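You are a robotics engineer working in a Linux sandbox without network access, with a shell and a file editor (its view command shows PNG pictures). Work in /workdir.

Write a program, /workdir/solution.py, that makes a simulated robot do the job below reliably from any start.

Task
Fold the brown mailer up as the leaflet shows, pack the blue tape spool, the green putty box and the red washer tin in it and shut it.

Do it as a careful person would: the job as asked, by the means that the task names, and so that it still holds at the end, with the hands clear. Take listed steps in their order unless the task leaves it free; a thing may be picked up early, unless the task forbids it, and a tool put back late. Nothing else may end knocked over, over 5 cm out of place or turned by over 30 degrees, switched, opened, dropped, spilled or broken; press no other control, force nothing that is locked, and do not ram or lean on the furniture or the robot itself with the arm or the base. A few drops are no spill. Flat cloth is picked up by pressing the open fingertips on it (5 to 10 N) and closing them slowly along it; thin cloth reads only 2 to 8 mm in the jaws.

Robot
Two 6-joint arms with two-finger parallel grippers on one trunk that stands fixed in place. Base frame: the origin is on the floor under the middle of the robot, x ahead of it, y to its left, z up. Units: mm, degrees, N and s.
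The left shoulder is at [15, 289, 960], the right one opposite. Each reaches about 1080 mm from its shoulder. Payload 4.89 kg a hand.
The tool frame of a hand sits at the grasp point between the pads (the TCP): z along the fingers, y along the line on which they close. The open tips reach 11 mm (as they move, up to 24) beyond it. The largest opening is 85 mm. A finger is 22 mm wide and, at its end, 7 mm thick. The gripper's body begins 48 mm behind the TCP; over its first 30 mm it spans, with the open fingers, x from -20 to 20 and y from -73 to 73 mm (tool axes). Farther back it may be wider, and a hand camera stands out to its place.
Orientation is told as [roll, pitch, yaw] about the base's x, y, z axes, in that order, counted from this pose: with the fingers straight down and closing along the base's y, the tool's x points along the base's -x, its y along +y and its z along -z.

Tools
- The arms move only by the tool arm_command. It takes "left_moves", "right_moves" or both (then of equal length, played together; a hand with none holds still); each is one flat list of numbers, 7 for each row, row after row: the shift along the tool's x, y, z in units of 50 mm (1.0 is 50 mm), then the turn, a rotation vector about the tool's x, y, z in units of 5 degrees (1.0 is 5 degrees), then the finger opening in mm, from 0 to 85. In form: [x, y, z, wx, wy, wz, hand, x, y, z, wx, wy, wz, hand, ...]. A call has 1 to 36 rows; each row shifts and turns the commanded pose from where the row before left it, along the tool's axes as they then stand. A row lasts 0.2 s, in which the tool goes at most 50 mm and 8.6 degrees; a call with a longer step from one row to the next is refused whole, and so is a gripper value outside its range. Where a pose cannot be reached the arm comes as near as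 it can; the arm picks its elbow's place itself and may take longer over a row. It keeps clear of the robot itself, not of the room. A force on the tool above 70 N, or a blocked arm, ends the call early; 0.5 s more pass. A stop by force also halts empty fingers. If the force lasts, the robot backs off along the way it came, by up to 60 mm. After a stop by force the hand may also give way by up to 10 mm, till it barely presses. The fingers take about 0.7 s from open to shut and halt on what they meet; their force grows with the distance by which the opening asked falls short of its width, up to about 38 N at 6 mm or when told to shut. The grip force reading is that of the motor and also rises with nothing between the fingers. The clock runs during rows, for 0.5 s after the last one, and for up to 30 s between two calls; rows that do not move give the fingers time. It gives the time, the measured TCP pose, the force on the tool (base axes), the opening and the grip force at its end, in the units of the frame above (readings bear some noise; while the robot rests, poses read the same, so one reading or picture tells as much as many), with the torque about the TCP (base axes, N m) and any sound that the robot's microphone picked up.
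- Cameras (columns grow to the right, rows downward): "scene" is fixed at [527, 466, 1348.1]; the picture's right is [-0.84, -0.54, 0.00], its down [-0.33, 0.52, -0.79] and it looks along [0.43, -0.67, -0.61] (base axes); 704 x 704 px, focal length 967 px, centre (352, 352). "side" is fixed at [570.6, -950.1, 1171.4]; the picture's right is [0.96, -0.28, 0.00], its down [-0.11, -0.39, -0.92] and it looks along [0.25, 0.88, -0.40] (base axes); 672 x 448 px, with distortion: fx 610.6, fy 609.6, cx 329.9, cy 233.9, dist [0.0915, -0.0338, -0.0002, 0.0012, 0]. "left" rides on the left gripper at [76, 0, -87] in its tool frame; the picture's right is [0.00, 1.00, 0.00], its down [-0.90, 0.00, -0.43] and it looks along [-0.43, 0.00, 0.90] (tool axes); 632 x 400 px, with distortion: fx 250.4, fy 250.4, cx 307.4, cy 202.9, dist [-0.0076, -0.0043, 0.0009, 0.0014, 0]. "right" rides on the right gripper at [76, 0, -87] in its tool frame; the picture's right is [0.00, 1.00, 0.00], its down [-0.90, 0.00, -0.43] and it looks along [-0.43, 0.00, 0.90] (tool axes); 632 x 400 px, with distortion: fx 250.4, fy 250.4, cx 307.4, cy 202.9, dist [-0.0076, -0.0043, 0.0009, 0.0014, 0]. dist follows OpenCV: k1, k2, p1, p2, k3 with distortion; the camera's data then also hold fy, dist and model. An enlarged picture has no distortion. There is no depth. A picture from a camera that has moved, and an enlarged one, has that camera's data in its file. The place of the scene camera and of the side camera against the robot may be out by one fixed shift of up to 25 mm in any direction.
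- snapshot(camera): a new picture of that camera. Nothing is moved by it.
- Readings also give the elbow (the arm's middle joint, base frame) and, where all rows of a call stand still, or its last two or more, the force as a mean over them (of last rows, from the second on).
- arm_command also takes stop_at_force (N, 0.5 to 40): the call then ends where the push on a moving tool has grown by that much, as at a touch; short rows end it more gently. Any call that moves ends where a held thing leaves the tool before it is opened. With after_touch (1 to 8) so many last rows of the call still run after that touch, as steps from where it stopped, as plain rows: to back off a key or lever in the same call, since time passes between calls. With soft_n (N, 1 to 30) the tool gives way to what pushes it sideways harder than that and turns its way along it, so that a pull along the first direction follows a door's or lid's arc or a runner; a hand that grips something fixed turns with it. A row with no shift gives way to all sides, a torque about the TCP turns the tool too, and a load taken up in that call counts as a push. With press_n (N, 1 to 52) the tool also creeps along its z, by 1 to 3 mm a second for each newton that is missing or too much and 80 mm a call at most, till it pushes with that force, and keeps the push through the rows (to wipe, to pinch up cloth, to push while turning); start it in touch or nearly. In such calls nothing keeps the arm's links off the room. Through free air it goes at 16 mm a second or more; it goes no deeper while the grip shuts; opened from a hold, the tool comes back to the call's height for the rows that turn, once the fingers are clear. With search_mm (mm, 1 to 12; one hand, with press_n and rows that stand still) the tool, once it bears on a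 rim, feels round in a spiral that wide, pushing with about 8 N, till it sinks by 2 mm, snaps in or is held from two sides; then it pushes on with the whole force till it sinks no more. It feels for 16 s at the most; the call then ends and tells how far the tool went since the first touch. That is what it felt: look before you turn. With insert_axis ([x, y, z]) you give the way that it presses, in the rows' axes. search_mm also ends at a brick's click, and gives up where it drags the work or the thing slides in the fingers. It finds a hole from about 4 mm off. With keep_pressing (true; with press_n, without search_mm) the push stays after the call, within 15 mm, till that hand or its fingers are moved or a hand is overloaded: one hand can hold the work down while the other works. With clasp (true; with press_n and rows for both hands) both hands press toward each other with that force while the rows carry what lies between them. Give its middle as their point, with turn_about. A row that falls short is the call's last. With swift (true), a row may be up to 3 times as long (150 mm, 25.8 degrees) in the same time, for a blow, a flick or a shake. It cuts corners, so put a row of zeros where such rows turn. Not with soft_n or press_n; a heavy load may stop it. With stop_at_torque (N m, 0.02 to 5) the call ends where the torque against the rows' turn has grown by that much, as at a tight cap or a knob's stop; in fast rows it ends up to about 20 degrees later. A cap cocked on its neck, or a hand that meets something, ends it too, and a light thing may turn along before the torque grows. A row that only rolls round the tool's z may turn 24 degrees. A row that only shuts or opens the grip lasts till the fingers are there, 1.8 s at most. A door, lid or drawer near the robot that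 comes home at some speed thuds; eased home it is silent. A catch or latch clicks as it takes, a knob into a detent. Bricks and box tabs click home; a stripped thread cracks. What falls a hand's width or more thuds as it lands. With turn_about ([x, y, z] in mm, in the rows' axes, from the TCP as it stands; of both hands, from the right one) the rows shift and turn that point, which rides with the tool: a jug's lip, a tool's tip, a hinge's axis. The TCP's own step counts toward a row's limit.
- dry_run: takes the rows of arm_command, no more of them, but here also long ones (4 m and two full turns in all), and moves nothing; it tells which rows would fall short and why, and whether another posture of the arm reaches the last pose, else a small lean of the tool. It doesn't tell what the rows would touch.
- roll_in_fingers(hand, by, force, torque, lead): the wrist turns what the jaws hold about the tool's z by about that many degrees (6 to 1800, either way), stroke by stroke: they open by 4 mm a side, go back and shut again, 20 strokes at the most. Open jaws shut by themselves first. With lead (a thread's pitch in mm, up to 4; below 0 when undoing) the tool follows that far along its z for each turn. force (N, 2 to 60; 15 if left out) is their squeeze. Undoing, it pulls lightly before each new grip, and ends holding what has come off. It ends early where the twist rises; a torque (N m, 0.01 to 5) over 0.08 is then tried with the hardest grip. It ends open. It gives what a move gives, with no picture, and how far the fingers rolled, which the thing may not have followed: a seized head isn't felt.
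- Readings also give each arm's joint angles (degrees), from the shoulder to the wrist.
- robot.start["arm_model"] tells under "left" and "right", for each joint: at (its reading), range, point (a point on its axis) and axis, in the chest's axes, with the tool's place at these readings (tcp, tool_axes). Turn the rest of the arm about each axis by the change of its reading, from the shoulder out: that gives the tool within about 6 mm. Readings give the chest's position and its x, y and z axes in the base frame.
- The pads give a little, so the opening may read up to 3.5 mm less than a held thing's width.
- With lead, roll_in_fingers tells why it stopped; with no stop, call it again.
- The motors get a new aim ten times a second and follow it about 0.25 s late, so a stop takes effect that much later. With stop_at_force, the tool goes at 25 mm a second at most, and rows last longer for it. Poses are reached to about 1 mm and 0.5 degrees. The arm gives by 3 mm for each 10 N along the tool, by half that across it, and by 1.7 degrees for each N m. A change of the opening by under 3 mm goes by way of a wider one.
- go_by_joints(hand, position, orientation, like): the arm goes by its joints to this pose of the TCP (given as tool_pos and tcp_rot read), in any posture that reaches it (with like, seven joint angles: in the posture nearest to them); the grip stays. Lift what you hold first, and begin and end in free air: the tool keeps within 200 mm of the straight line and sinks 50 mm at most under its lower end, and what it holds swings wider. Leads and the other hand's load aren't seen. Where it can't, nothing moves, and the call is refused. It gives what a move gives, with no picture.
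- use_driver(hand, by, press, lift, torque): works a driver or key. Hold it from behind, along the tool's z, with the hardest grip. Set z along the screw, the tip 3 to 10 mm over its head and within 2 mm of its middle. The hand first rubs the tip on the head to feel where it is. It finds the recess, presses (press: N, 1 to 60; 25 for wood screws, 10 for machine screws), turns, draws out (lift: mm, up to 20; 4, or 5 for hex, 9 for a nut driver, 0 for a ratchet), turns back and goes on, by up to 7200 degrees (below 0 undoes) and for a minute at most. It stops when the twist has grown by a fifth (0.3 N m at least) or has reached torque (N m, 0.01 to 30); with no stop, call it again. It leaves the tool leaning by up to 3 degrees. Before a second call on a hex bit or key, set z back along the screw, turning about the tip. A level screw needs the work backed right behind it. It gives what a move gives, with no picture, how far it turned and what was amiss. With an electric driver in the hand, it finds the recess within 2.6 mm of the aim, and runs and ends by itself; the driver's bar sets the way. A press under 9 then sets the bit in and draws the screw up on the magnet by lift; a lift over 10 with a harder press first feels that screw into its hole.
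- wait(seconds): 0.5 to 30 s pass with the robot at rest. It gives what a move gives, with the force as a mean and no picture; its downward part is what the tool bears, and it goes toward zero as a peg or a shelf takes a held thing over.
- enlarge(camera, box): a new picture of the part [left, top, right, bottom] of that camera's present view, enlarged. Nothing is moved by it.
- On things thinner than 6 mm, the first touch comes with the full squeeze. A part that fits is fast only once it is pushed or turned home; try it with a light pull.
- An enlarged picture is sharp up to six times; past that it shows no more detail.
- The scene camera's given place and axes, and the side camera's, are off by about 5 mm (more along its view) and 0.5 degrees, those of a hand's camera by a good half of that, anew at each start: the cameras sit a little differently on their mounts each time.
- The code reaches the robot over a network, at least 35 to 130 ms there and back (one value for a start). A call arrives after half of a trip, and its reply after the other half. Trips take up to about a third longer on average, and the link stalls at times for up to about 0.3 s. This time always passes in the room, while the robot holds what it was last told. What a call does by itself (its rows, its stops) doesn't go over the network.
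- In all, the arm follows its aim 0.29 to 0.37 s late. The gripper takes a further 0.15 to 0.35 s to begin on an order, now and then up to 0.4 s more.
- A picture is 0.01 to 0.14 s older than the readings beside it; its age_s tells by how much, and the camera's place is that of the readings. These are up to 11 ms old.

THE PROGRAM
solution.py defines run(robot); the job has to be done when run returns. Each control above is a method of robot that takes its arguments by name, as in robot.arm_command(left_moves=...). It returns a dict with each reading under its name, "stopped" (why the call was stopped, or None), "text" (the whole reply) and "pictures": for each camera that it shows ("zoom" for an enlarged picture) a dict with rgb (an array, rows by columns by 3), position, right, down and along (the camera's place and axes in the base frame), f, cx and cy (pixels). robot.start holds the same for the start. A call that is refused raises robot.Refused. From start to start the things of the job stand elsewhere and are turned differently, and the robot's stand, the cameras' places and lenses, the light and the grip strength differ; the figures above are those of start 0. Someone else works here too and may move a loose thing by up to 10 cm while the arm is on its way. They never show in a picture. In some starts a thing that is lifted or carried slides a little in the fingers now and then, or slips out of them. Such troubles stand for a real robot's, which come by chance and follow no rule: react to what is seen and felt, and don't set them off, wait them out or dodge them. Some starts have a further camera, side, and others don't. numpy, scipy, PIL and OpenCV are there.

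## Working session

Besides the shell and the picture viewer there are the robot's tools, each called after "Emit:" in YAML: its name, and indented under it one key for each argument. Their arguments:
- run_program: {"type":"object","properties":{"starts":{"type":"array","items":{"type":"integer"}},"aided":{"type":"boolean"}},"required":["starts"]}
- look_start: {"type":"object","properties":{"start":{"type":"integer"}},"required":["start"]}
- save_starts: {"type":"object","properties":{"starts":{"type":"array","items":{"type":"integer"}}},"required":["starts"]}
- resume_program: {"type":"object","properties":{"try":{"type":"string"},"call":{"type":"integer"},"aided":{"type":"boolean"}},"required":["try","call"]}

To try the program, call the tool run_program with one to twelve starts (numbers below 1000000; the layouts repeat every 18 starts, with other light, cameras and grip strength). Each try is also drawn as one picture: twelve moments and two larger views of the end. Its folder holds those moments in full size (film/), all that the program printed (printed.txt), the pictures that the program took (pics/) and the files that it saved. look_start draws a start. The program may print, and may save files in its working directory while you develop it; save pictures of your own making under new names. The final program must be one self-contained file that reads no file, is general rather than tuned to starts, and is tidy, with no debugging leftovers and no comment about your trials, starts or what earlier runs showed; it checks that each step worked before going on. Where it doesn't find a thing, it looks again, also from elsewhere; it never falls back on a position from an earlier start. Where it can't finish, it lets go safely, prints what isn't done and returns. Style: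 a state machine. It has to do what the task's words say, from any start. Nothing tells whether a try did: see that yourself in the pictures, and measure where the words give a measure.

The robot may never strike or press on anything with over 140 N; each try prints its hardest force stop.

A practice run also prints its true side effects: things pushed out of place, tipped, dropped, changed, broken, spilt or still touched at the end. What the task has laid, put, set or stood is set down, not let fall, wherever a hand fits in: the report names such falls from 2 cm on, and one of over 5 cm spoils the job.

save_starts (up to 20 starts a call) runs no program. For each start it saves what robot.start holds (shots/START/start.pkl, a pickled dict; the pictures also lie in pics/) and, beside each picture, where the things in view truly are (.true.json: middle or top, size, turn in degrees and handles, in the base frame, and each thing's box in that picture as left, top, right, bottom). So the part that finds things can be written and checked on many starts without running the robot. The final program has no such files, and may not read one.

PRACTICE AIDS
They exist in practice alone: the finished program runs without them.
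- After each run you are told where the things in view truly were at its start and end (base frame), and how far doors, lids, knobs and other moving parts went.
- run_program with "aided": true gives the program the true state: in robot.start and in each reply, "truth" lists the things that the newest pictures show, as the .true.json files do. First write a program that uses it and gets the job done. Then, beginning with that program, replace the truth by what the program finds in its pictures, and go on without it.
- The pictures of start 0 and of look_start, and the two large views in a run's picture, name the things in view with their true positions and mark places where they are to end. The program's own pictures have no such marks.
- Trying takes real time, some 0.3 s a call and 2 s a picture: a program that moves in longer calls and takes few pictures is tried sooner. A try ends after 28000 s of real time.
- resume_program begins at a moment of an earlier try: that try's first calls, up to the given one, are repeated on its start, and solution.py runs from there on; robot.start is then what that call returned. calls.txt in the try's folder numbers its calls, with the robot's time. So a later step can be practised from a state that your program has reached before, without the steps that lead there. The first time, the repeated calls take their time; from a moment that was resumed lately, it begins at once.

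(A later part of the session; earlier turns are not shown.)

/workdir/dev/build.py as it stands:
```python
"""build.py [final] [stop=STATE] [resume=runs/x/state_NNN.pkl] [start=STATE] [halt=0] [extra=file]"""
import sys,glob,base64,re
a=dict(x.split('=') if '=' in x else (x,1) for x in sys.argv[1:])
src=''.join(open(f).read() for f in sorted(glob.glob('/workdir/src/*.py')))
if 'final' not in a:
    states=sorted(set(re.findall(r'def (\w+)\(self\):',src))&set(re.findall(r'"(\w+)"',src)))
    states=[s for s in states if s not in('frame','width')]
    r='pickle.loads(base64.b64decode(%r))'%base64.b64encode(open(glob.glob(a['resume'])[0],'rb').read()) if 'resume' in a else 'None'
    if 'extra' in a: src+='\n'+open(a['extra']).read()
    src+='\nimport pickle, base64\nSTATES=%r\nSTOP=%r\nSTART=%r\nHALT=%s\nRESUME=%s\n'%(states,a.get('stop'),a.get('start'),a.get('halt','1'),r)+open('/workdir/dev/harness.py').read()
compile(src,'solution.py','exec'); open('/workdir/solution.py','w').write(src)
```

```bash
cd /workdir; cat src/2_vision.py; ls dev | tr '\n' ' '; cat dev/ends.py
```

```text
# ---------------------------------------------------------------- vision

class View:
    """A picture of a hand camera, with its colours measured against the bare table's."""

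    def __init__(self, picture, side, model, white=None):
        self.side = side
        self.position = np.array(picture["position"], float)
        self.axes = np.array([picture[axis] for axis in ("right", "down", "along")], float).T
        self.focal = vec(picture["f"], picture.get("fy", picture["f"]))
        self.centre = vec(picture["cx"], picture["cy"]) - 0.5
        self.dist = np.array(picture.get("dist", np.zeros(5)), float)
        rgb = cv2.GaussianBlur(picture["rgb"].astype(np.float32), (0, 0), 0.7) + 6
        self.light = rgb.max(axis=2)
        self.white = self.table_colour(np.log(rgb), model) if white is None else white
        red, green, blue = np.moveaxis(np.log(rgb) - self.white, 2, 0)
        self.warmth = (red - blue) / 0.44
        self.brown = np.clip(self.warmth, 0, 1) * (red - green < 0.55)
        self.vote = (2 * self.brown - 1) * (self.light > 60)
        self.tint = {"red": red - np.maximum(green, blue),
                     "green": green - np.maximum(red, blue),
                     "blue": blue - np.maximum(red, green)}

    def table_colour(self, logs, model):
        """The commonest of the cool colours in the middle of the work top."""
        spots = ground_grid((660, 1000), (-400, 250), 6, model["table"])
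        colours = np.stack([self.sample(logs[..., i], self.project(spots, model)) for i in range(3)], -1)
        colours = colours[colours.max(axis=-1) > np.log(70)]
        warmth = colours[:, 0] - colours[:, 2]
        return np.median(colours[abs(warmth - np.percentile(warmth, 25)) < 0.06], axis=0)

    def frame(self, model):
        error = vec(*(model["mount", self.side, i] for i in range(6)))
        return Frame(self.position, self.axes) * Frame(error[:3], turn(error[3:], 1))

    def project(self, points, model):
        local = self.frame(model).local(points)
        x, y = np.moveaxis(np.clip(local[..., :2] / np.maximum(local[..., 2:], 1), -1.8, 1.8), -1, 0)
        k1, k2, p1, p2, k3 = self.dist
        r = x * x + y * y
        gain = 1 + r * (k1 + r * (k2 + r * k3))
        bent = [x * gain + 2 * p1 * x * y + p2 * (r + 2 * x * x),
                y * gain + 2 * p2 * x * y + p1 * (r + 2 * y * y)]
        return np.stack(bent, -1) * self.focal + self.centre

    def ground(self, pixel, height, model):
        """Roughly where the ray through a pixel comes down to a height."""
        frame = self.frame(model)
        ray = frame.R @ vec(*(pixel - self.centre) / self.focal, 1)
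        return frame.p + ray * (height - frame.p[2]) / min(ray[2], -1e-3)

    @staticmethod
    def sample(image, pixels):
        return map_coordinates(image, [pixels[..., 1], pixels[..., 0]], order=1)

    def silhouette(self, pixels):
        mask = np.zeros(self.light.shape, np.uint8)
        for panel in np.split(pixels, PANEL_ENDS, axis=1):
            cv2.fillConvexPoly(mask, cv2.convexHull(np.int32(panel.reshape(-1, 2) * 16)), 1, shift=4)
        return mask

    def edge_matches(self, model, reach):
        """For the points on the mailer's silhouette: face, index, normal, and where the brown really ends."""
        points, directions = mailer_outline(model)
        pixels = self.project(points, model)
        mask = self.silhouette(pixels).astype(np.float32)
        normals = (self.project(points[0] + directions, model) - pixels[0]) @ vec((0, 1), (-1, 0))
        normals /= np.linalg.norm(normals, axis=1, keepdims=True) + 1e-9
        normals *= np.where(self.sample(mask, pixels.mean(axis=0) + 3 * normals) < 0.5, 1, -1)[:, None]
        face = np.argmax((pixels * normals).sum(axis=2), axis=0)
        start = pixels[face, np.arange(len(face))]
        steps = np.arange(-reach - 2, reach + 2.1, 0.5)
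        probes = start[:, None] + steps[:, None] * normals[:, None]
        seen = (self.sample(self.light, probes) > 1).all(axis=1)
        clean = ((self.sample(mask, probes) > 0.5) == (steps < 0))[:, abs(steps) > 1.2].all(axis=1)
        index = np.flatnonzero(seen & clean)
        brown = self.sample(self.brown, probes[index])
        last = np.clip(np.argmax(np.cumsum(brown - 0.5, axis=1), axis=1), 4, len(steps) - 6)
        window = probes[index[:, None], last[:, None] + np.arange(-4, 6)]
        warmth, light = self.sample(self.warmth, window), self.sample(self.light, window)
        inside, outside = warmth[:, :2].mean(axis=1), warmth[:, -2:].mean(axis=1)
        good = (inside > 0.7) & (inside < 1.8) & (outside < 0.4) & (light[:, -1] > 0.45 * light[:, 0])
        share = np.clip((warmth - outside[:, None]) / np.maximum(inside - outside, 0.1)[:, None], 0, 1)
        found = window[:, 0] + (0.5 * share.sum(axis=1) - 0.25)[:, None] * normals[index]
        return face[index][good], index[good], normals[index][good], found[good], len(index)


def ground_grid(x_range, y_range, spacing, height):
    x, y = np.meshgrid(np.arange(*x_range, spacing), np.arange(*y_range, spacing))
    return np.stack([x, y, np.full(x.shape, height)], -1).astype(float)


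def search_blank(views, model, spacing=5):
    """The best place and turn for the flat blank anywhere in the views."""
    grid = ground_grid((300, 1300), (-800, 600), spacing, model["table"] + THICKNESS)
    votes = np.mean([view.sample(view.vote, view.project(grid, model)) for view in views], axis=0)
    half = 310 // spacing
    results = []
    for yaw in range(-180, 180, 5):
        shape = np.zeros((2 * half + 1, 2 * half + 1), np.float32)
        for panel in PANELS.values():
            corners = np.array(panel.corners) @ turn(Z, yaw)[:2, :2].T / spacing + half
            cv2.fillPoly(shape, [np.int32(corners * 16)], 1, shift=4)
        template = 2 * shape - cv2.dilate(shape, np.ones((11, 11)))
        scores = cv2.filter2D(votes.astype(np.float32), -1, template, borderType=cv2.BORDER_CONSTANT)
        _, score, _, (column, row) = cv2.minMaxLoc(scores)
        results.append((score, yaw, *grid[row, column, :2]))
    _, yaw, x, y = max(results)
    return {**model, "x": x, "y": y, "yaw": yaw}


def rough_fit(views, model, spread):
    """Varies one value after the other so that the silhouette covers the most brown."""
    def score(trial):
        points = mailer_outline(trial)[0]
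        covered = sum((view.vote * view.silhouette(view.project(points, trial))).sum() for view in views)
        return covered - 20 * sum(((trial[key] - model[key]) / spread[key]) ** 2 for key in spread)

    best = model
    for width in (2, 1, 0.5):
        for key in spread:
            trials = [{**best, key: best[key] + k * width * spread[key]} for k in np.linspace(-1, 1, 7)]
            best = max(trials, key=score)
    return best


def fine_fit(views, prior, model, spread):
    """Draws the silhouette onto the edges of the brown; gives the model and the share of edge that agrees."""
    keys = list(spread)
    sigma = vec(*spread.values())
    for reach in (8, 6, 4, 3, 3):
        matches = [view.edge_matches(model, reach) for view in views]

        def misses(trial):
            points = mailer_outline(trial)[0]
            return np.concatenate([((found - view.project(points[face, index], trial)) * normals).sum(axis=1)
                                   for view, (face, index, normals, found, _) in zip(views, matches)])

        miss = misses(model)
        slopes = np.array([(miss - misses({**model, key: model[key] + 0.05})) / 0.05 for key in keys]).T * sigma
        gone = vec(*(model[key] - prior[key] for key in keys)) / sigma
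        step = np.zeros(len(keys))
        for _ in range(6):
            weighted = slopes.T / (1 + ((miss - slopes @ step) / (reach / 4)) ** 2) ** 2 / 4
            step = np.linalg.solve(weighted @ slopes + np.eye(len(keys)), weighted @ miss - gone)
        model = {**model, **{key: model[key] + change for key, change in zip(keys, step * sigma)}}
    return model, np.sum(abs(miss - slopes @ step) < 1.5) / max(sum(match[-1] for match in matches), 50)


def fit_mailer(views, model, spread):
    return fine_fit(views, model, rough_fit(views, model, spread), spread)


Thing = namedtuple("Thing", "name colour tint tint_on_card pale_rim size slot")
Sighting = namedtuple("Sighting", "misfit p yaw size")

THINGS = (Thing("blue tape spool", "blue", 0.25, 0.08, True, (52, 52, 16), (21, 17)),
          Thing("green putty box", "green", 0.18, 0.05, False, (85, 30, 18), (3, -28)),
          Thing("red washer tin", "red", 0.5, 0.5, False, (46, 46, 16), (-17, 0)))
BOX_CELLS = ground_grid((-50, 52), (-84, 85), 1, 19)
KEPT_CLEAR = (BOX_CELLS[..., 0] < -45) | (abs(BOX_CELLS[..., 1]) > 79)
RING = np.array([(cos(a), sin(a)) for a in range(0, 360, 15)])


def resting_shapes(thing):
    """The ways a thing can show: how unusual that is, its size as it lies, and points that span its colour."""
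    length, width, height = thing.size
    if length == width:
        flat = np.array([(*rim * width / 2, z) for z in (-height / 2, height / 2) for rim in RING])
    else:
        flat = np.array([(x, y, z) for z in (-height, height) for x in (-length, length) for y in (-width, width)]) / 2
    shapes = [(0, thing.size, flat), (0.3, (length, height, width), flat[:, [0, 2, 1]])]
    if thing.pale_rim:
        shapes.append((0, thing.size, flat[flat[:, 2] > 0]))
    return shapes


def sightings(view, thing, model):
    """Patches of the thing's colour that have its size and shape, the best first."""
    mask = np.uint8((view.tint[thing.colour] > thing.tint) & (view.light > 30))
    mask = cv2.morphologyEx(mask, cv2.MORPH_CLOSE, np.ones((3, 3)))
    found = []
    for contour in cv2.findContours(mask, cv2.RETR_EXTERNAL, cv2.CHAIN_APPROX_NONE)[0]:
        pixels = contour[:, 0].astype(float)
        guess = view.ground(pixels.mean(axis=0), model["table"] + 10, model)
        scale = np.linalg.norm(guess - view.position) / view.focal[0]
        if not (30 < np.ptp(pixels, axis=0).max() * scale < 140 and scale < 3):
            continue
        extent = (pixels @ RING.T).max(axis=0) + 0.3
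        for oddness, size, shape in resting_shapes(thing):
            def misses(values):
                place = Frame(vec(*values[:2], model["table"] + size[2] / 2), turn(Z, values[2]))
                miss = (view.project(place.point(shape), model) @ RING.T).max(axis=0) - extent
                return (miss - np.clip(miss.mean(), -0.8, 0.8)) * scale

            best = min((least_squares(misses, [*guess[:2], yaw], max_nfev=15) for yaw in (5, 65, 125)),
                       key=lambda result: result.cost)
            misfit = np.sqrt(np.mean(best.fun ** 2)) / (1.5 + scale) + oddness
            if misfit < 1:
                found.append(Sighting(misfit, vec(*best.x[:2], model["table"]), best.x[2], size))
    return sorted(found, key=lambda sighting: sighting.misfit)


def contents(view, model):
    """For each thing that shows in the open box, which of the box's cells it covers."""
    pixels = view.project(mailer_frame(model).point(BOX_CELLS), model)
    found = {}
    for thing in THINGS:
        mask = np.uint8(view.sample(view.tint[thing.colour], pixels) > thing.tint_on_card)
        mask = cv2.morphologyEx(mask, cv2.MORPH_OPEN, np.ones((3, 3)))
        if mask.sum() > 150:
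            found[thing.name] = cv2.fillConvexPoly(mask, cv2.convexHull(cv2.findNonZero(mask)), 1) > 0
    return found


def union(masks):
    return np.any([np.zeros_like(KEPT_CLEAR), *masks.values()], axis=0)


def footprint(size, x, y, margin=2):
    """The box's cells that a thing would cover at a spot."""
    along, across, _ = np.moveaxis(abs(BOX_CELLS - (x, y, 0)), 2, 0)
    if size[0] == size[1]:
        return np.hypot(along, across) < size[0] / 2 + margin
    return (along < size[0] / 2 + margin) & (across < size[1] / 2 + margin)


build.py e1.py e10.py e11.py e12.py e13.py e14.py e15.py e16.py e17.py e18.py e19.py e2.py e20.py e21.py e22.py e23.py e24.py e3.py e4.py e5.py e6.py e7.py e8.py e9.py ed.py ends.py final_061.py harness.py l.sh last.sh lib.py mk.sh model.py mont.py press.sh rect.py s.sh sq.sh t1.py t10.py t11.py t12.py t13.py t14.py t15.py t16.py t17.py t18.py t2.py t20.py t21.py t22.py t23.py t24.py t25.py t26.py t27.py t28.py t3.py t30.py t4.py t5.py t6.py t7.py t8.py t9.py vis.py x1.py x2.py x3.py x_ear.py x_f.py x_sq.py x_tabs.py from PIL import Image, ImageDraw
import glob,sys
files=[(d[-3:],sorted(glob.glob(d+'/pics/*_left.png'))[-1]) for d in sorted(glob.glob('/workdir/runs/%s_start*'%sys.argv[1]))]+[(f[-12:],f) for f in sys.argv[2:]]
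S=Image.new('RGB',(4*290,((len(files)+3)//4)*190))
for i,(n,f) in enumerate(files):
    im=Image.open(f).crop((0,100,232,252) if 'left' in f else (390,100,622,252)).resize((290,190),Image.LANCZOS)
    ImageDraw.Draw(im).text((4,4),n,fill='yellow')
    S.paste(im,((i%4)*290,(i//4)*190))
S.save('/workdir/m.png')
```

```bash
cd /workdir; python3 dev/build.py halt=0; awk 'length>120' src/*.py
```

```text
(no output)
```

Emit:
run_program:
  starts: [205,212,213,214,215,216,217,218]
  aided: true

```text
start 205: the program ran to its end; ended at 656 s after 315 calls; force stops 0; side effects: none; picture: runs/063_start205/film.png
truly, at the start (base frame, mm): brown mailer middle [696.0, -150.0, 721.0], turned -73.0 degrees; blue tape spool middle [861.0, 174.0, 728.0], turned 157.0 degrees; brown mailer inside top [700.0, -148.0, 723.0], turned -73.0 degrees; green putty box middle [844.0, -326.0, 729.0], turned -89.0 degrees; red washer tin middle [917.0, 66.0, 728.0], turned -37.0 degrees; brown mailer right front ear middle [652.0, -282.0, 721.0], turned to -0.0 degrees (shut 90.0, open 0.0); brown mailer right inner wall middle [751.0, -328.0, 721.0], turned to 0.0 degrees (shut 90.0, open 0.0); brown mailer right wall top middle [742.0, -297.0, 721.0], turned to 0.0 degrees (shut 90.0, open 0.0); brown mailer right outer wall middle [732.0, -267.0, 721.0], turned to -0.0 degrees (shut 90.0, open 0.0); yellow screen middle [737.0, 405.0, 741.0], turned -90.0 degrees; yellow screen middle [795.0, 405.0, 741.0], turned -90.0 degrees; brown mailer front wall middle [617.0, -174.0, 721.0], turned to 0.0 degrees (shut 90.0, open 0.0); brown mailer right back ear middle [808.0, -234.0, 721.0], turned to 0.0 degrees (shut 90.0, open 0.0); screen board middle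 [795.0, 405.0, 729.0], turned -90.0 degrees; yellow screen middle [853.0, 405.0, 741.0], turned -90.0 degrees; flush cap middle [755.0, 500.0, 733.0], turned -90.0 degrees
truly, at the end (base frame, mm): brown mailer middle [680.0, -172.0, 721.0], turned -91.0 degrees; blue tape spool middle [700.0, -131.0, 731.0], turned 170.0 degrees; brown mailer inside top [684.0, -172.0, 723.0], turned -91.0 degrees; green putty box middle [680.0, -229.0, 732.0], turned 180.0 degrees; red washer tin middle [661.0, -178.0, 731.0], turned -12.0 degrees; brown mailer right wall top middle [679.0, -262.0, 780.0], turned to 85.8 degrees (shut 90.0, open 0.0); brown mailer left wall top middle [682.0, -82.0, 780.0], turned to 85.3 degrees (shut 90.0, open 0.0); brown mailer right outer wall middle [679.0, -266.0, 751.0], turned to 89.5 degrees (shut 90.0, open 0.0); brown mailer right lid wing middle [680.0, -254.0, 756.0], turned to 88.9 degrees (shut 90.0, open 0.0); brown mailer right front ear middle [645.0, -262.0, 752.0], turned to 89.6 degrees (shut 90.0, open 0.0); brown mailer left outer wall middle [682.0, -79.0, 751.0], turned to 89.5 degrees (shut 90.0, open 0.0); brown mailer right inner wall middle [679.0, -258.0, 752.0], turned to 93.4 degrees (shut 90.0, open 0.0); brown mailer left front ear middle [648.0, -81.0, 752.0], turned to 89.4 degrees (shut 90.0, open 0.0); brown mailer left lid wing middle [682.0, -91.0, 756.0], turned to 91.8 degrees (shut 90.0, open 0.0); brown mailer left inner wall middle [682.0, -86.0, 752.0], turned to 94.0 degrees (shut 90.0, open 0.0); brown mailer right back ear middle [709.0, -263.0, 749.0], turned to 89.5 degrees (shut 90.0, open 0.0)
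truly, parts that move: brown mailer right front ear turns from 90 (shut) to 0 (open) degrees: -0 at the start, -0 to 149.5 on the way, 89.6 at the end; brown mailer right inner wall turns from 90 (shut) to 0 (open) degrees: 0 at the start, 0 to 109.3 on the way, 93.4 at the end; brown mailer right wall top turns from 90 (shut) to 0 (open) degrees: 0 at the start, -0.2 to 90.9 on the way, 85.8 at the end; brown mailer right outer wall turns from 90 (shut) to 0 (open) degrees: -0 at the start, -0 to 90.3 on the way, 89.5 at the end; brown mailer front wall turns from 90 (shut) to 0 (open) degrees: 0 at the start, -0.4 to 89.3 on the way, 83.3 at the end; brown mailer right back ear turns from 90 (shut) to 0 (open) degrees: 0 at the start, -33.1 to 145.7 on the way, 89.5 at the end; brown mailer right lid wing turns from 90 (shut) to 0 (open) degrees: 0 at the start, 0 to 148.9 on the way, 88.9 at the end; brown mailer back wall turns from 90 (shut) to 0 (open) degrees: -0 at the start, -0.3 to 150.1 on the way, 91.3 at the end
The mailer is folded, packed and shut.

start 212: the program ran to its end; ended at 769 s after 395 calls; force stops 0; side effects: none; picture: runs/063_start212/film.png
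truly, at the start (base frame, mm): brown mailer middle [746.0, -256.0, 721.0], turned 18.0 degrees; blue tape spool middle [777.0, 155.0, 728.0], turned 142.0 degrees; brown mailer inside top [745.0, -252.0, 723.0], turned 18.0 degrees; green putty box middle [847.0, -404.0, 729.0], turned 173.0 degrees; red washer tin middle [927.0, 39.0, 728.0], turned -141.0 degrees; brown mailer left inner wall middle [569.0, -313.0, 721.0], turned to -0.0 degrees (shut 90.0, open 0.0); brown mailer left wall top middle [599.0, -304.0, 721.0], turned to -0.0 degrees (shut 90.0, open 0.0); brown mailer left outer wall middle [630.0, -294.0, 721.0], turned to -0.0 degrees (shut 90.0, open 0.0); brown mailer tuck flap middle [672.0, -26.0, 721.0], turned to -0.0 degrees (shut 90.0, open 0.0); brown mailer left front ear middle [663.0, -369.0, 721.0], turned to -0.0 degrees (shut 90.0, open 0.0); brown mailer left back ear middle [613.0, -213.0, 721.0], turned to 0.0 degrees (shut 90.0, open 0.0); brown mailer left lid wing middle [597.0, -131.0, 721.0], turned to 0.0 degrees (shut 90.0, open 0.0); brown mailer lid middle [696.0, -100.0, 721.0], turned to -0.0 degrees (shut 90.0, open 0.0); brown mailer front wall middle [772.0, -335.0, 721.0], turned to 0.0 degrees (shut 90.0, open 0.0); yellow screen middle [737.0, 355.0, 741.0], turned -90.0 degrees; brown mailer right lid wing middle [794.0, -67.0, 721.0], turned to 0.0 degrees (shut 90.0, open 0.0)
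truly, at the end (base frame, mm): brown mailer middle [685.0, -165.0, 721.0], turned -89.0 degrees; blue tape spool middle [706.0, -123.0, 731.0], turned 166.0 degrees; brown mailer inside top [689.0, -165.0, 723.0], turned -89.0 degrees; green putty box middle [686.0, -223.0, 732.0], turned -172.0 degrees; red washer tin middle [681.0, -169.0, 731.0], turned -117.0 degrees; brown mailer left wall top middle [684.0, -75.0, 780.0], turned to 82.3 degrees (shut 90.0, open 0.0); brown mailer right wall top middle [686.0, -255.0, 780.0], turned to 82.1 degrees (shut 90.0, open 0.0); brown mailer right lid wing middle [685.0, -247.0, 759.0], turned to 89.8 degrees (shut 90.0, open 0.0); brown mailer left lid wing middle [683.0, -85.0, 759.0], turned to 94.3 degrees (shut 90.0, open 0.0); brown mailer left outer wall middle [684.0, -72.0, 751.0], turned to 89.6 degrees (shut 90.0, open 0.0); brown mailer right outer wall middle [686.0, -259.0, 751.0], turned to 89.6 degrees (shut 90.0, open 0.0); brown mailer left front ear middle [650.0, -75.0, 752.0], turned to 89.8 degrees (shut 90.0, open 0.0); brown mailer right front ear middle [652.0, -255.0, 752.0], turned to 89.8 degrees (shut 90.0, open 0.0); brown mailer left inner wall middle [684.0, -79.0, 752.0], turned to 96.9 degrees (shut 90.0, open 0.0); brown mailer right inner wall middle [686.0, -252.0, 752.0], turned to 97.1 degrees (shut 90.0, open 0.0); brown mailer left back ear middle [714.0, -75.0, 749.0], turned to 89.5 degrees (shut 90.0, open 0.0)
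truly, parts that move: brown mailer left inner wall turns from 90 (shut) to 0 (open) degrees: -0 at the start, -0 to 110.1 on the way, 96.9 at the end; brown mailer left wall top turns from 90 (shut) to 0 (open) degrees: -0 at the start, -0.2 to 98.7 on the way, 82.3 at the end; brown mailer left outer wall turns from 90 (shut) to 0 (open) degrees: -0 at the start, -0 to 90.4 on the way, 89.6 at the end; brown mailer tuck flap turns from 90 (shut) to 0 (open) degrees: -0 at the start, -0.8 to 115.7 on the way, 90.5 at the end; brown mailer left front ear turns from 90 (shut) to 0 (open) degrees: -0 at the start, -0 to 153.4 on the way, 89.8 at the end; brown mailer left back ear turns from 90 (shut) to 0 (open) degrees: 0 at the start, -24.4 to 150.4 on the way, 89.5 at the end; brown mailer left lid wing turns from 90 (shut) to 0 (open) degrees: 0 at the start, 0 to 159.7 on the way, 94.3 at the end; brown mailer lid turns from 90 (shut) to 0 (open) degrees: -0 at the start, -4 to 88.3 on the way, 88.3 at the end
The mailer is folded, packed and shut.

start 213: the program ran to its end; ended at 674 s after 359 calls; force stops 0; side effects: none; picture: runs/063_start213/film.png
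truly, at the start (base frame, mm): brown mailer middle [753.0, -179.0, 721.0], turned -80.0 degrees; blue tape spool middle [725.0, 163.0, 728.0], turned 71.0 degrees; brown mailer inside top [757.0, -178.0, 723.0], turned -80.0 degrees; green putty box middle [976.0, -334.0, 729.0], turned -50.0 degrees; red washer tin middle [1024.0, 134.0, 728.0], turned -70.0 degrees; brown mailer right front ear middle [693.0, -305.0, 721.0], turned to -0.0 degrees (shut 90.0, open 0.0); brown mailer left inner wall middle [721.0, 5.0, 721.0], turned to 0.0 degrees (shut 90.0, open 0.0); brown mailer right wall top middle [781.0, -331.0, 721.0], turned to 0.0 degrees (shut 90.0, open 0.0); brown mailer right outer wall middle [775.0, -299.0, 721.0], turned to -0.0 degrees (shut 90.0, open 0.0); brown mailer right inner wall middle [786.0, -363.0, 721.0], turned to 0.0 degrees (shut 90.0, open 0.0); brown mailer left wall top middle [726.0, -26.0, 721.0], turned to 0.0 degrees (shut 90.0, open 0.0); brown mailer front wall middle [672.0, -193.0, 721.0], turned to 0.0 degrees (shut 90.0, open 0.0); brown mailer left front ear middle [653.0, -81.0, 721.0], turned to -0.0 degrees (shut 90.0, open 0.0); brown mailer left outer wall middle [732.0, -58.0, 721.0], turned to -0.0 degrees (shut 90.0, open 0.0); yellow screen middle [787.0, 405.0, 741.0], turned -90.0 degrees; brown mailer right back ear middle [854.0, -276.0, 721.0], turned to 0.0 degrees (shut 90.0, open 0.0)
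truly, at the end (base frame, mm): brown mailer middle [692.0, -168.0, 721.0], turned -90.0 degrees; blue tape spool middle [713.0, -126.0, 731.0], turned 94.0 degrees; brown mailer inside top [696.0, -168.0, 723.0], turned -90.0 degrees; green putty box middle [694.0, -227.0, 732.0], turned 6.0 degrees; red washer tin middle [674.0, -172.0, 731.0], turned -52.0 degrees; brown mailer right wall top middle [693.0, -259.0, 780.0], turned to 84.7 degrees (shut 90.0, open 0.0); brown mailer left wall top middle [691.0, -78.0, 780.0], turned to 86.9 degrees (shut 90.0, open 0.0); brown mailer right outer wall middle [693.0, -262.0, 751.0], turned to 89.5 degrees (shut 90.0, open 0.0); brown mailer right lid wing middle [693.0, -251.0, 757.0], turned to 89.4 degrees (shut 90.0, open 0.0); brown mailer left outer wall middle [691.0, -75.0, 751.0], turned to 89.5 degrees (shut 90.0, open 0.0); brown mailer right front ear middle [659.0, -259.0, 752.0], turned to 89.6 degrees (shut 90.0, open 0.0); brown mailer left lid wing middle [691.0, -86.0, 757.0], turned to 90.3 degrees (shut 90.0, open 0.0); brown mailer right inner wall middle [693.0, -255.0, 752.0], turned to 94.5 degrees (shut 90.0, open 0.0); brown mailer left front ear middle [658.0, -79.0, 752.0], turned to 89.7 degrees (shut 90.0, open 0.0); brown mailer left inner wall middle [691.0, -82.0, 751.0], turned to 92.4 degrees (shut 90.0, open 0.0); brown mailer right back ear middle [722.0, -258.0, 749.0], turned to 89.5 degrees (shut 90.0, open 0.0)
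truly, parts that move: brown mailer right front ear turns from 90 (shut) to 0 (open) degrees: -0 at the start, -0 to 149.1 on the way, 89.6 at the end; brown mailer left inner wall turns from 90 (shut) to 0 (open) degrees: 0 at the start, 0 to 109.5 on the way, 92.4 at the end; brown mailer right wall top turns from 90 (shut) to 0 (open) degrees: 0 at the start, 0 to 91.2 on the way, 84.7 at the end; brown mailer right outer wall turns from 90 (shut) to 0 (open) degrees: -0 at the start, -0 to 90.4 on the way, 89.5 at the end; brown mailer right inner wall turns from 90 (shut) to 0 (open) degrees: 0 at the start, 0 to 109.6 on the way, 94.5 at the end; brown mailer left wall top turns from 90 (shut) to 0 (open) degrees: 0 at the start, -0.2 to 99 on the way, 86.9 at the end; brown mailer front wall turns from 90 (shut) to 0 (open) degrees: 0 at the start, -0.1 to 89.4 on the way, 83.3 at the end; brown mailer left front ear turns from 90 (shut) to 0 (open) degrees: -0 at the start, -0 to 150.7 on the way, 89.7 at the end
The mailer is folded, packed and shut.

start 214: the program ran to its end; ended at 744 s after 405 calls; force stops 0; side effects: none; picture: runs/063_start214/film.png
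truly, at the start (base frame, mm): brown mailer middle [755.0, -100.0, 721.0], turned -92.0 degrees; blue tape spool middle [899.0, 216.0, 728.0], turned -74.0 degrees; brown mailer inside top [759.0, -100.0, 723.0], turned -92.0 degrees; green putty box middle [960.0, -399.0, 729.0], turned 78.0 degrees; red washer tin middle [1042.0, 51.0, 728.0], turned -102.0 degrees; brown mailer left front ear middle [677.0, 16.0, 721.0], turned to -0.0 degrees (shut 90.0, open 0.0); brown mailer right front ear middle [670.0, -211.0, 721.0], turned to -0.0 degrees (shut 90.0, open 0.0); brown mailer left inner wall middle [760.0, 86.0, 721.0], turned to 0.0 degrees (shut 90.0, open 0.0); brown mailer left wall top middle [760.0, 55.0, 721.0], turned to 0.0 degrees (shut 90.0, open 0.0); brown mailer left outer wall middle [759.0, 22.0, 721.0], turned to -0.0 degrees (shut 90.0, open 0.0); brown mailer right inner wall middle [750.0, -287.0, 721.0], turned to 0.0 degrees (shut 90.0, open 0.0); brown mailer right wall top middle [751.0, -255.0, 721.0], turned to 0.0 degrees (shut 90.0, open 0.0); brown mailer right outer wall middle [752.0, -223.0, 721.0], turned to -0.0 degrees (shut 90.0, open 0.0); brown mailer front wall middle [672.0, -98.0, 721.0], turned to -0.0 degrees (shut 90.0, open 0.0); brown mailer left back ear middle [840.0, 11.0, 721.0], turned to 0.0 degrees (shut 90.0, open 0.0); yellow screen middle [837.0, 355.0, 741.0], turned -90.0 degrees
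truly, at the end (base frame, mm): brown mailer middle [776.0, -165.0, 721.0], turned -90.0 degrees; blue tape spool middle [801.0, -121.0, 731.0], turned -61.0 degrees; brown mailer inside top [780.0, -165.0, 723.0], turned -90.0 degrees; green putty box middle [772.0, -196.0, 732.0], turned 1.0 degrees; red washer tin middle [761.0, -189.0, 749.0], turned -81.0 degrees; brown mailer left wall top middle [775.0, -75.0, 780.0], turned to 82.4 degrees (shut 90.0, open 0.0); brown mailer right wall top middle [776.0, -255.0, 779.0], turned to 91.9 degrees (shut 90.0, open 0.0); brown mailer left outer wall middle [775.0, -72.0, 751.0], turned to 89.6 degrees (shut 90.0, open 0.0); brown mailer right outer wall middle [776.0, -259.0, 751.0], turned to 89.5 degrees (shut 90.0, open 0.0); brown mailer left front ear middle [742.0, -75.0, 751.0], turned to 89.4 degrees (shut 90.0, open 0.0); brown mailer left lid wing middle [775.0, -84.0, 757.0], turned to 93.0 degrees (shut 90.0, open 0.0); brown mailer right lid wing middle [776.0, -247.0, 757.0], turned to 90.8 degrees (shut 90.0, open 0.0); brown mailer right front ear middle [743.0, -256.0, 751.0], turned to 89.4 degrees (shut 90.0, open 0.0); brown mailer left inner wall middle [775.0, -79.0, 752.0], turned to 96.8 degrees (shut 90.0, open 0.0); brown mailer right inner wall middle [776.0, -252.0, 751.0], turned to 87.4 degrees (shut 90.0, open 0.0); brown mailer left back ear middle [805.0, -75.0, 749.0], turned to 89.5 degrees (shut 90.0, open 0.0)
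truly, parts that move: brown mailer left front ear turns from 90 (shut) to 0 (open) degrees: -0 at the start, -0 to 154.2 on the way, 89.4 at the end; brown mailer right front ear turns from 90 (shut) to 0 (open) degrees: -0 at the start, -0 to 156.1 on the way, 89.4 at the end; brown mailer left inner wall turns from 90 (shut) to 0 (open) degrees: 0 at the start, 0 to 109.1 on the way, 96.8 at the end; brown mailer left wall top turns from 90 (shut) to 0 (open) degrees: 0 at the start, -0.1 to 99.2 on the way, 82.4 at the end; brown mailer left outer wall turns from 90 (shut) to 0 (open) degrees: -0 at the start, -0 to 90.4 on the way, 89.6 at the end; brown mailer right inner wall turns from 90 (shut) to 0 (open) degrees: 0 at the start, 0 to 100.3 on the way, 87.4 at the end; brown mailer right wall top turns from 90 (shut) to 0 (open) degrees: 0 at the start, -0.2 to 99.2 on the way, 91.9 at the end; brown mailer right outer wall turns from 90 (shut) to 0 (open) degrees: -0 at the start, -0 to 90.4 on the way, 89.5 at the end
put_in: the red washer tin does not go down into the box
The mailer is folded, packed and shut.

start 215: the program ran to its end; ended at 649 s after 321 calls; force stops 0; side effects: none; picture: runs/063_start215/film.png
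truly, at the start (base frame, mm): brown mailer middle [692.0, -206.0, 721.0], turned -107.0 degrees; blue tape spool middle [915.0, -11.0, 728.0], turned 25.0 degrees; brown mailer inside top [696.0, -207.0, 723.0], turned -107.0 degrees; green putty box middle [893.0, -398.0, 729.0], turned 154.0 degrees; red washer tin middle [794.0, 152.0, 728.0], turned -27.0 degrees; brown mailer right inner wall middle [636.0, -384.0, 721.0], turned to 0.0 degrees (shut 90.0, open 0.0); brown mailer right wall top middle [645.0, -353.0, 721.0], turned to 0.0 degrees (shut 90.0, open 0.0); brown mailer right outer wall middle [655.0, -323.0, 721.0], turned to -0.0 degrees (shut 90.0, open 0.0); brown mailer right front ear middle [580.0, -290.0, 721.0], turned to -0.0 degrees (shut 90.0, open 0.0); brown mailer right back ear middle [736.0, -339.0, 721.0], turned to 0.0 degrees (shut 90.0, open 0.0); yellow screen middle [687.0, 355.0, 741.0], turned -90.0 degrees; yellow screen middle [745.0, 355.0, 741.0], turned -90.0 degrees; brown mailer right lid wing middle [818.0, -354.0, 721.0], turned to 0.0 degrees (shut 90.0, open 0.0); screen board middle [745.0, 355.0, 729.0], turned -90.0 degrees; brown mailer left inner wall middle [748.0, -28.0, 721.0], turned to 0.0 degrees (shut 90.0, open 0.0); brown mailer left front ear middle [648.0, -73.0, 721.0], turned to -0.0 degrees (shut 90.0, open 0.0)
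truly, at the end (base frame, mm): brown mailer middle [688.0, -163.0, 721.0], turned -91.0 degrees; blue tape spool middle [715.0, -120.0, 731.0], turned 48.0 degrees; brown mailer inside top [692.0, -163.0, 723.0], turned -91.0 degrees; green putty box middle [691.0, -219.0, 732.0], turned -178.0 degrees; red washer tin middle [670.0, -164.0, 731.0], turned -8.0 degrees; brown mailer right wall top middle [687.0, -253.0, 780.0], turned to 84.4 degrees (shut 90.0, open 0.0); brown mailer left wall top middle [690.0, -73.0, 780.0], turned to 85.9 degrees (shut 90.0, open 0.0); brown mailer right outer wall middle [687.0, -256.0, 751.0], turned to 89.5 degrees (shut 90.0, open 0.0); brown mailer right lid wing middle [687.0, -245.0, 757.0], turned to 90.6 degrees (shut 90.0, open 0.0); brown mailer left outer wall middle [690.0, -69.0, 751.0], turned to 89.5 degrees (shut 90.0, open 0.0); brown mailer left lid wing middle [690.0, -82.0, 757.0], turned to 91.9 degrees (shut 90.0, open 0.0); brown mailer right front ear middle [653.0, -252.0, 752.0], turned to 89.6 degrees (shut 90.0, open 0.0); brown mailer right inner wall middle [687.0, -249.0, 752.0], turned to 94.9 degrees (shut 90.0, open 0.0); brown mailer left front ear middle [656.0, -72.0, 752.0], turned to 89.7 degrees (shut 90.0, open 0.0); brown mailer left inner wall middle [690.0, -76.0, 752.0], turned to 93.4 degrees (shut 90.0, open 0.0); brown mailer right back ear middle [717.0, -253.0, 749.0], turned to 89.5 degrees (shut 90.0, open 0.0)
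truly, parts that move: brown mailer right inner wall turns from 90 (shut) to 0 (open) degrees: 0 at the start, 0 to 109.3 on the way, 94.9 at the end; brown mailer right wall top turns from 90 (shut) to 0 (open) degrees: 0 at the start, -0.2 to 90.9 on the way, 84.4 at the end; brown mailer right outer wall turns from 90 (shut) to 0 (open) degrees: -0 at the start, -0 to 90.4 on the way, 89.5 at the end; brown mailer right front ear turns from 90 (shut) to 0 (open) degrees: -0 at the start, -0 to 151.6 on the way, 89.6 at the end; brown mailer right back ear turns from 90 (shut) to 0 (open) degrees: 0 at the start, -34.8 to 150.1 on the way, 89.5 at the end; brown mailer right lid wing turns from 90 (shut) to 0 (open) degrees: 0 at the start, 0 to 153.6 on the way, 90.6 at the end; brown mailer left inner wall turns from 90 (shut) to 0 (open) degrees: 0 at the start, 0 to 109 on the way, 93.4 at the end; brown mailer left front ear turns from 90 (shut) to 0 (open) degrees: -0 at the start, -0 to 150 on the way, 89.7 at the end
The mailer is folded, packed and shut.

start 216: the program ran to its end; ended at 642 s after 348 calls; force stops 0; side effects: none; picture: runs/063_start216/film.png
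truly, at the start (base frame, mm): brown mailer middle [720.0, -198.0, 721.0], turned -85.0 degrees; blue tape spool middle [920.0, 23.0, 728.0], turned -78.0 degrees; brown mailer inside top [724.0, -198.0, 723.0], turned -85.0 degrees; green putty box middle [873.0, -464.0, 729.0], turned 18.0 degrees; red washer tin middle [1035.0, 33.0, 728.0], turned 89.0 degrees; brown mailer right front ear middle [648.0, -319.0, 721.0], turned to -0.0 degrees (shut 90.0, open 0.0); brown mailer left inner wall middle [704.0, -13.0, 721.0], turned to 0.0 degrees (shut 90.0, open 0.0); brown mailer front wall middle [638.0, -206.0, 721.0], turned to -0.0 degrees (shut 90.0, open 0.0); brown mailer left front ear middle [629.0, -92.0, 721.0], turned to -0.0 degrees (shut 90.0, open 0.0); brown mailer left wall top middle [707.0, -44.0, 721.0], turned to 0.0 degrees (shut 90.0, open 0.0); brown mailer right outer wall middle [731.0, -320.0, 721.0], turned to -0.0 degrees (shut 90.0, open 0.0); brown mailer left outer wall middle [709.0, -76.0, 721.0], turned to -0.0 degrees (shut 90.0, open 0.0); brown mailer right wall top middle [733.0, -353.0, 721.0], turned to 0.0 degrees (shut 90.0, open 0.0); brown mailer right inner wall middle [736.0, -384.0, 721.0], turned to 0.0 degrees (shut 90.0, open 0.0); yellow screen middle [787.0, 305.0, 741.0], turned -90.0 degrees; brown mailer left back ear middle [791.0, -78.0, 721.0], turned to 0.0 degrees (shut 90.0, open 0.0)
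truly, at the end (base frame, mm): brown mailer middle [688.0, -169.0, 721.0], turned -91.0 degrees; blue tape spool middle [712.0, -125.0, 731.0], turned -52.0 degrees; brown mailer inside top [692.0, -169.0, 723.0], turned -91.0 degrees; green putty box middle [689.0, -226.0, 732.0], turned 2.0 degrees; red washer tin middle [670.0, -171.0, 731.0], turned 110.0 degrees; brown mailer right wall top middle [687.0, -259.0, 780.0], turned to 84.0 degrees (shut 90.0, open 0.0); brown mailer left wall top middle [690.0, -79.0, 780.0], turned to 84.8 degrees (shut 90.0, open 0.0); brown mailer right outer wall middle [687.0, -262.0, 751.0], turned to 89.5 degrees (shut 90.0, open 0.0); brown mailer left outer wall middle [690.0, -75.0, 751.0], turned to 89.5 degrees (shut 90.0, open 0.0); brown mailer right lid wing middle [688.0, -251.0, 756.0], turned to 90.9 degrees (shut 90.0, open 0.0); brown mailer right front ear middle [653.0, -258.0, 752.0], turned to 89.7 degrees (shut 90.0, open 0.0); brown mailer right inner wall middle [687.0, -255.0, 752.0], turned to 95.3 degrees (shut 90.0, open 0.0); brown mailer left lid wing middle [691.0, -87.0, 756.0], turned to 90.2 degrees (shut 90.0, open 0.0); brown mailer left front ear middle [656.0, -78.0, 752.0], turned to 89.7 degrees (shut 90.0, open 0.0); brown mailer left inner wall middle [690.0, -82.0, 752.0], turned to 94.5 degrees (shut 90.0, open 0.0); brown mailer right back ear middle [716.0, -260.0, 749.0], turned to 89.5 degrees (shut 90.0, open 0.0)
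truly, parts that move: brown mailer right front ear turns from 90 (shut) to 0 (open) degrees: -0 at the start, -0 to 156.2 on the way, 89.7 at the end; brown mailer left inner wall turns from 90 (shut) to 0 (open) degrees: 0 at the start, 0 to 109.6 on the way, 94.5 at the end; brown mailer front wall turns from 90 (shut) to 0 (open) degrees: -0 at the start, -0.4 to 89.5 on the way, 83.1 at the end; brown mailer left front ear turns from 90 (shut) to 0 (open) degrees: -0 at the start, -0 to 152.7 on the way, 89.7 at the end; brown mailer left wall top turns from 90 (shut) to 0 (open) degrees: 0 at the start, -0.2 to 99.4 on the way, 84.8 at the end; brown mailer right outer wall turns from 90 (shut) to 0 (open) degrees: -0 at the start, -0 to 90.4 on the way, 89.5 at the end; brown mailer left outer wall turns from 90 (shut) to 0 (open) degrees: -0 at the start, -0 to 90.4 on the way, 89.5 at the end; brown mailer right wall top turns from 90 (shut) to 0 (open) degrees: 0 at the start, -0.1 to 90.4 on the way, 84 at the end
The mailer is folded, packed and shut.

start 217: the program ran to its end; ended at 681 s after 366 calls; force stops 0; side effects: none; picture: runs/063_start217/film.png
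truly, at the start (base frame, mm): brown mailer middle [715.0, -235.0, 721.0], turned -87.0 degrees; blue tape spool middle [997.0, -26.0, 728.0], turned 142.0 degrees; brown mailer inside top [719.0, -234.0, 723.0], turned -87.0 degrees; green putty box middle [946.0, -470.0, 729.0], turned -3.0 degrees; red washer tin middle [876.0, 115.0, 728.0], turned 68.0 degrees; brown mailer right inner wall middle [724.0, -421.0, 721.0], turned to 0.0 degrees (shut 90.0, open 0.0); brown mailer right front ear middle [639.0, -352.0, 721.0], turned to -0.0 degrees (shut 90.0, open 0.0); brown mailer right wall top middle [722.0, -389.0, 721.0], turned to 0.0 degrees (shut 90.0, open 0.0); brown mailer right outer wall middle [721.0, -357.0, 721.0], turned to -0.0 degrees (shut 90.0, open 0.0); brown mailer right back ear middle [802.0, -344.0, 721.0], turned to 0.0 degrees (shut 90.0, open 0.0); brown mailer front wall middle [633.0, -238.0, 721.0], turned to -0.0 degrees (shut 90.0, open 0.0); brown mailer left inner wall middle [707.0, -48.0, 721.0], turned to 0.0 degrees (shut 90.0, open 0.0); brown mailer left front ear middle [629.0, -125.0, 721.0], turned to -0.0 degrees (shut 90.0, open 0.0); brown mailer left wall top middle [708.0, -80.0, 721.0], turned to 0.0 degrees (shut 90.0, open 0.0); brown mailer left outer wall middle [710.0, -112.0, 721.0], turned to -0.0 degrees (shut 90.0, open 0.0); brown mailer right lid wing middle [885.0, -330.0, 721.0], turned to 0.0 degrees (shut 90.0, open 0.0)
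truly, at the end (base frame, mm): brown mailer middle [687.0, -167.0, 721.0], turned -90.0 degrees; blue tape spool middle [712.0, -126.0, 731.0], turned -178.0 degrees; brown mailer inside top [691.0, -167.0, 723.0], turned -90.0 degrees; green putty box middle [685.0, -223.0, 732.0], turned 3.0 degrees; red washer tin middle [682.0, -168.0, 731.0], turned 91.0 degrees; brown mailer right wall top middle [686.0, -257.0, 780.0], turned to 87.6 degrees (shut 90.0, open 0.0); brown mailer left wall top middle [688.0, -77.0, 780.0], turned to 84.5 degrees (shut 90.0, open 0.0); brown mailer right outer wall middle [686.0, -261.0, 751.0], turned to 89.5 degrees (shut 90.0, open 0.0); brown mailer left outer wall middle [688.0, -73.0, 751.0], turned to 89.6 degrees (shut 90.0, open 0.0); brown mailer right lid wing middle [687.0, -249.0, 756.0], turned to 89.5 degrees (shut 90.0, open 0.0); brown mailer right front ear middle [652.0, -257.0, 752.0], turned to 89.6 degrees (shut 90.0, open 0.0); brown mailer left lid wing middle [688.0, -86.0, 756.0], turned to 91.6 degrees (shut 90.0, open 0.0); brown mailer right inner wall middle [686.0, -253.0, 751.0], turned to 91.7 degrees (shut 90.0, open 0.0); brown mailer left front ear middle [654.0, -77.0, 752.0], turned to 89.4 degrees (shut 90.0, open 0.0); brown mailer left inner wall middle [687.0, -80.0, 752.0], turned to 95.0 degrees (shut 90.0, open 0.0); brown mailer right back ear middle [716.0, -257.0, 749.0], turned to 89.5 degrees (shut 90.0, open 0.0)
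truly, parts that move: brown mailer right inner wall turns from 90 (shut) to 0 (open) degrees: 0 at the start, 0 to 102.5 on the way, 91.7 at the end; brown mailer right front ear turns from 90 (shut) to 0 (open) degrees: -0 at the start, -0 to 152 on the way, 89.6 at the end; brown mailer right wall top turns from 90 (shut) to 0 (open) degrees: 0 at the start, -0.1 to 92.3 on the way, 87.6 at the end; brown mailer right outer wall turns from 90 (shut) to 0 (open) degrees: -0 at the start, -0 to 90.3 on the way, 89.5 at the end; brown mailer right back ear turns from 90 (shut) to 0 (open) degrees: 0 at the start, -32.1 to 152 on the way, 89.5 at the end; brown mailer front wall turns from 90 (shut) to 0 (open) degrees: -0 at the start, -0.3 to 89.5 on the way, 83.4 at the end; brown mailer left inner wall turns from 90 (shut) to 0 (open) degrees: 0 at the start, 0 to 109 on the way, 95 at the end; brown mailer left front ear turns from 90 (shut) to 0 (open) degrees: -0 at the start, -0 to 151.7 on the way, 89.4 at the end
The mailer is folded, packed and shut.

start 218: the program ran to its end; ended at 620 s after 321 calls; force stops 0; side effects: none; picture: runs/063_start218/film.png
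truly, at the start (base frame, mm): brown mailer middle [761.0, -304.0, 721.0], turned -73.0 degrees; blue tape spool middle [881.0, 124.0, 728.0], turned 109.0 degrees; brown mailer inside top [765.0, -303.0, 723.0], turned -73.0 degrees; green putty box middle [912.0, -446.0, 729.0], turned -89.0 degrees; red washer tin middle [869.0, -60.0, 728.0], turned 1.0 degrees; brown mailer front wall middle [682.0, -327.0, 721.0], turned to 0.0 degrees (shut 90.0, open 0.0); brown mailer left front ear middle [650.0, -218.0, 721.0], turned to -0.0 degrees (shut 90.0, open 0.0); brown mailer right front ear middle [715.0, -436.0, 721.0], turned to -0.0 degrees (shut 90.0, open 0.0); brown mailer left inner wall middle [708.0, -125.0, 721.0], turned to 0.0 degrees (shut 90.0, open 0.0); brown mailer left wall top middle [717.0, -155.0, 721.0], turned to 0.0 degrees (shut 90.0, open 0.0); brown mailer left outer wall middle [726.0, -186.0, 721.0], turned to -0.0 degrees (shut 90.0, open 0.0); brown mailer right outer wall middle [796.0, -421.0, 721.0], turned to -0.0 degrees (shut 90.0, open 0.0); brown mailer right wall top middle [805.0, -452.0, 721.0], turned to 0.0 degrees (shut 90.0, open 0.0); yellow screen middle [737.0, 305.0, 741.0], turned -90.0 degrees
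truly, at the end (base frame, mm): brown mailer middle [675.0, -161.0, 721.0], turned -89.0 degrees; blue tape spool middle [699.0, -117.0, 731.0], turned 129.0 degrees; brown mailer inside top [679.0, -161.0, 723.0], turned -89.0 degrees; green putty box middle [679.0, -219.0, 732.0], turned 2.0 degrees; red washer tin middle [657.0, -163.0, 731.0], turned 61.0 degrees; brown mailer right wall top middle [677.0, -251.0, 780.0], turned to 85.8 degrees (shut 90.0, open 0.0); brown mailer left wall top middle [674.0, -71.0, 780.0], turned to 85.1 degrees (shut 90.0, open 0.0); brown mailer right outer wall middle [677.0, -254.0, 751.0], turned to 89.5 degrees (shut 90.0, open 0.0); brown mailer right lid wing middle [677.0, -243.0, 756.0], turned to 90.8 degrees (shut 90.0, open 0.0); brown mailer right front ear middle [643.0, -251.0, 752.0], turned to 89.7 degrees (shut 90.0, open 0.0); brown mailer right inner wall middle [677.0, -247.0, 752.0], turned to 93.5 degrees (shut 90.0, open 0.0); brown mailer left outer wall middle [674.0, -67.0, 751.0], turned to 89.5 degrees (shut 90.0, open 0.0); brown mailer left lid wing middle [675.0, -78.0, 756.0], turned to 89.0 degrees (shut 90.0, open 0.0); brown mailer left front ear middle [640.0, -71.0, 752.0], turned to 89.7 degrees (shut 90.0, open 0.0); brown mailer left inner wall middle [674.0, -74.0, 752.0], turned to 94.2 degrees (shut 90.0, open 0.0); brown mailer right back ear middle [706.0, -251.0, 749.0], turned to 89.5 degrees (shut 90.0, open 0.0)
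truly, parts that move: brown mailer front wall turns from 90 (shut) to 0 (open) degrees: 0 at the start, -0.1 to 89.7 on the way, 83.3 at the end; brown mailer left front ear turns from 90 (shut) to 0 (open) degrees: -0 at the start, -0 to 156.7 on the way, 89.7 at the end; brown mailer right front ear turns from 90 (shut) to 0 (open) degrees: -0 at the start, -0 to 157.6 on the way, 89.7 at the end; brown mailer left inner wall turns from 90 (shut) to 0 (open) degrees: 0 at the start, 0 to 108.9 on the way, 94.2 at the end; brown mailer left wall top turns from 90 (shut) to 0 (open) degrees: 0 at the start, -0.2 to 99.3 on the way, 85.1 at the end; brown mailer left outer wall turns from 90 (shut) to 0 (open) degrees: -0 at the start, -0 to 90.4 on the way, 89.5 at the end; brown mailer right outer wall turns from 90 (shut) to 0 (open) degrees: -0 at the start, -0 to 90.3 on the way, 89.5 at the end; brown mailer right wall top turns from 90 (shut) to 0 (open) degrees: 0 at the start, -0.2 to 93.1 on the way, 85.8 at the end
The mailer is folded, packed and shut.
```

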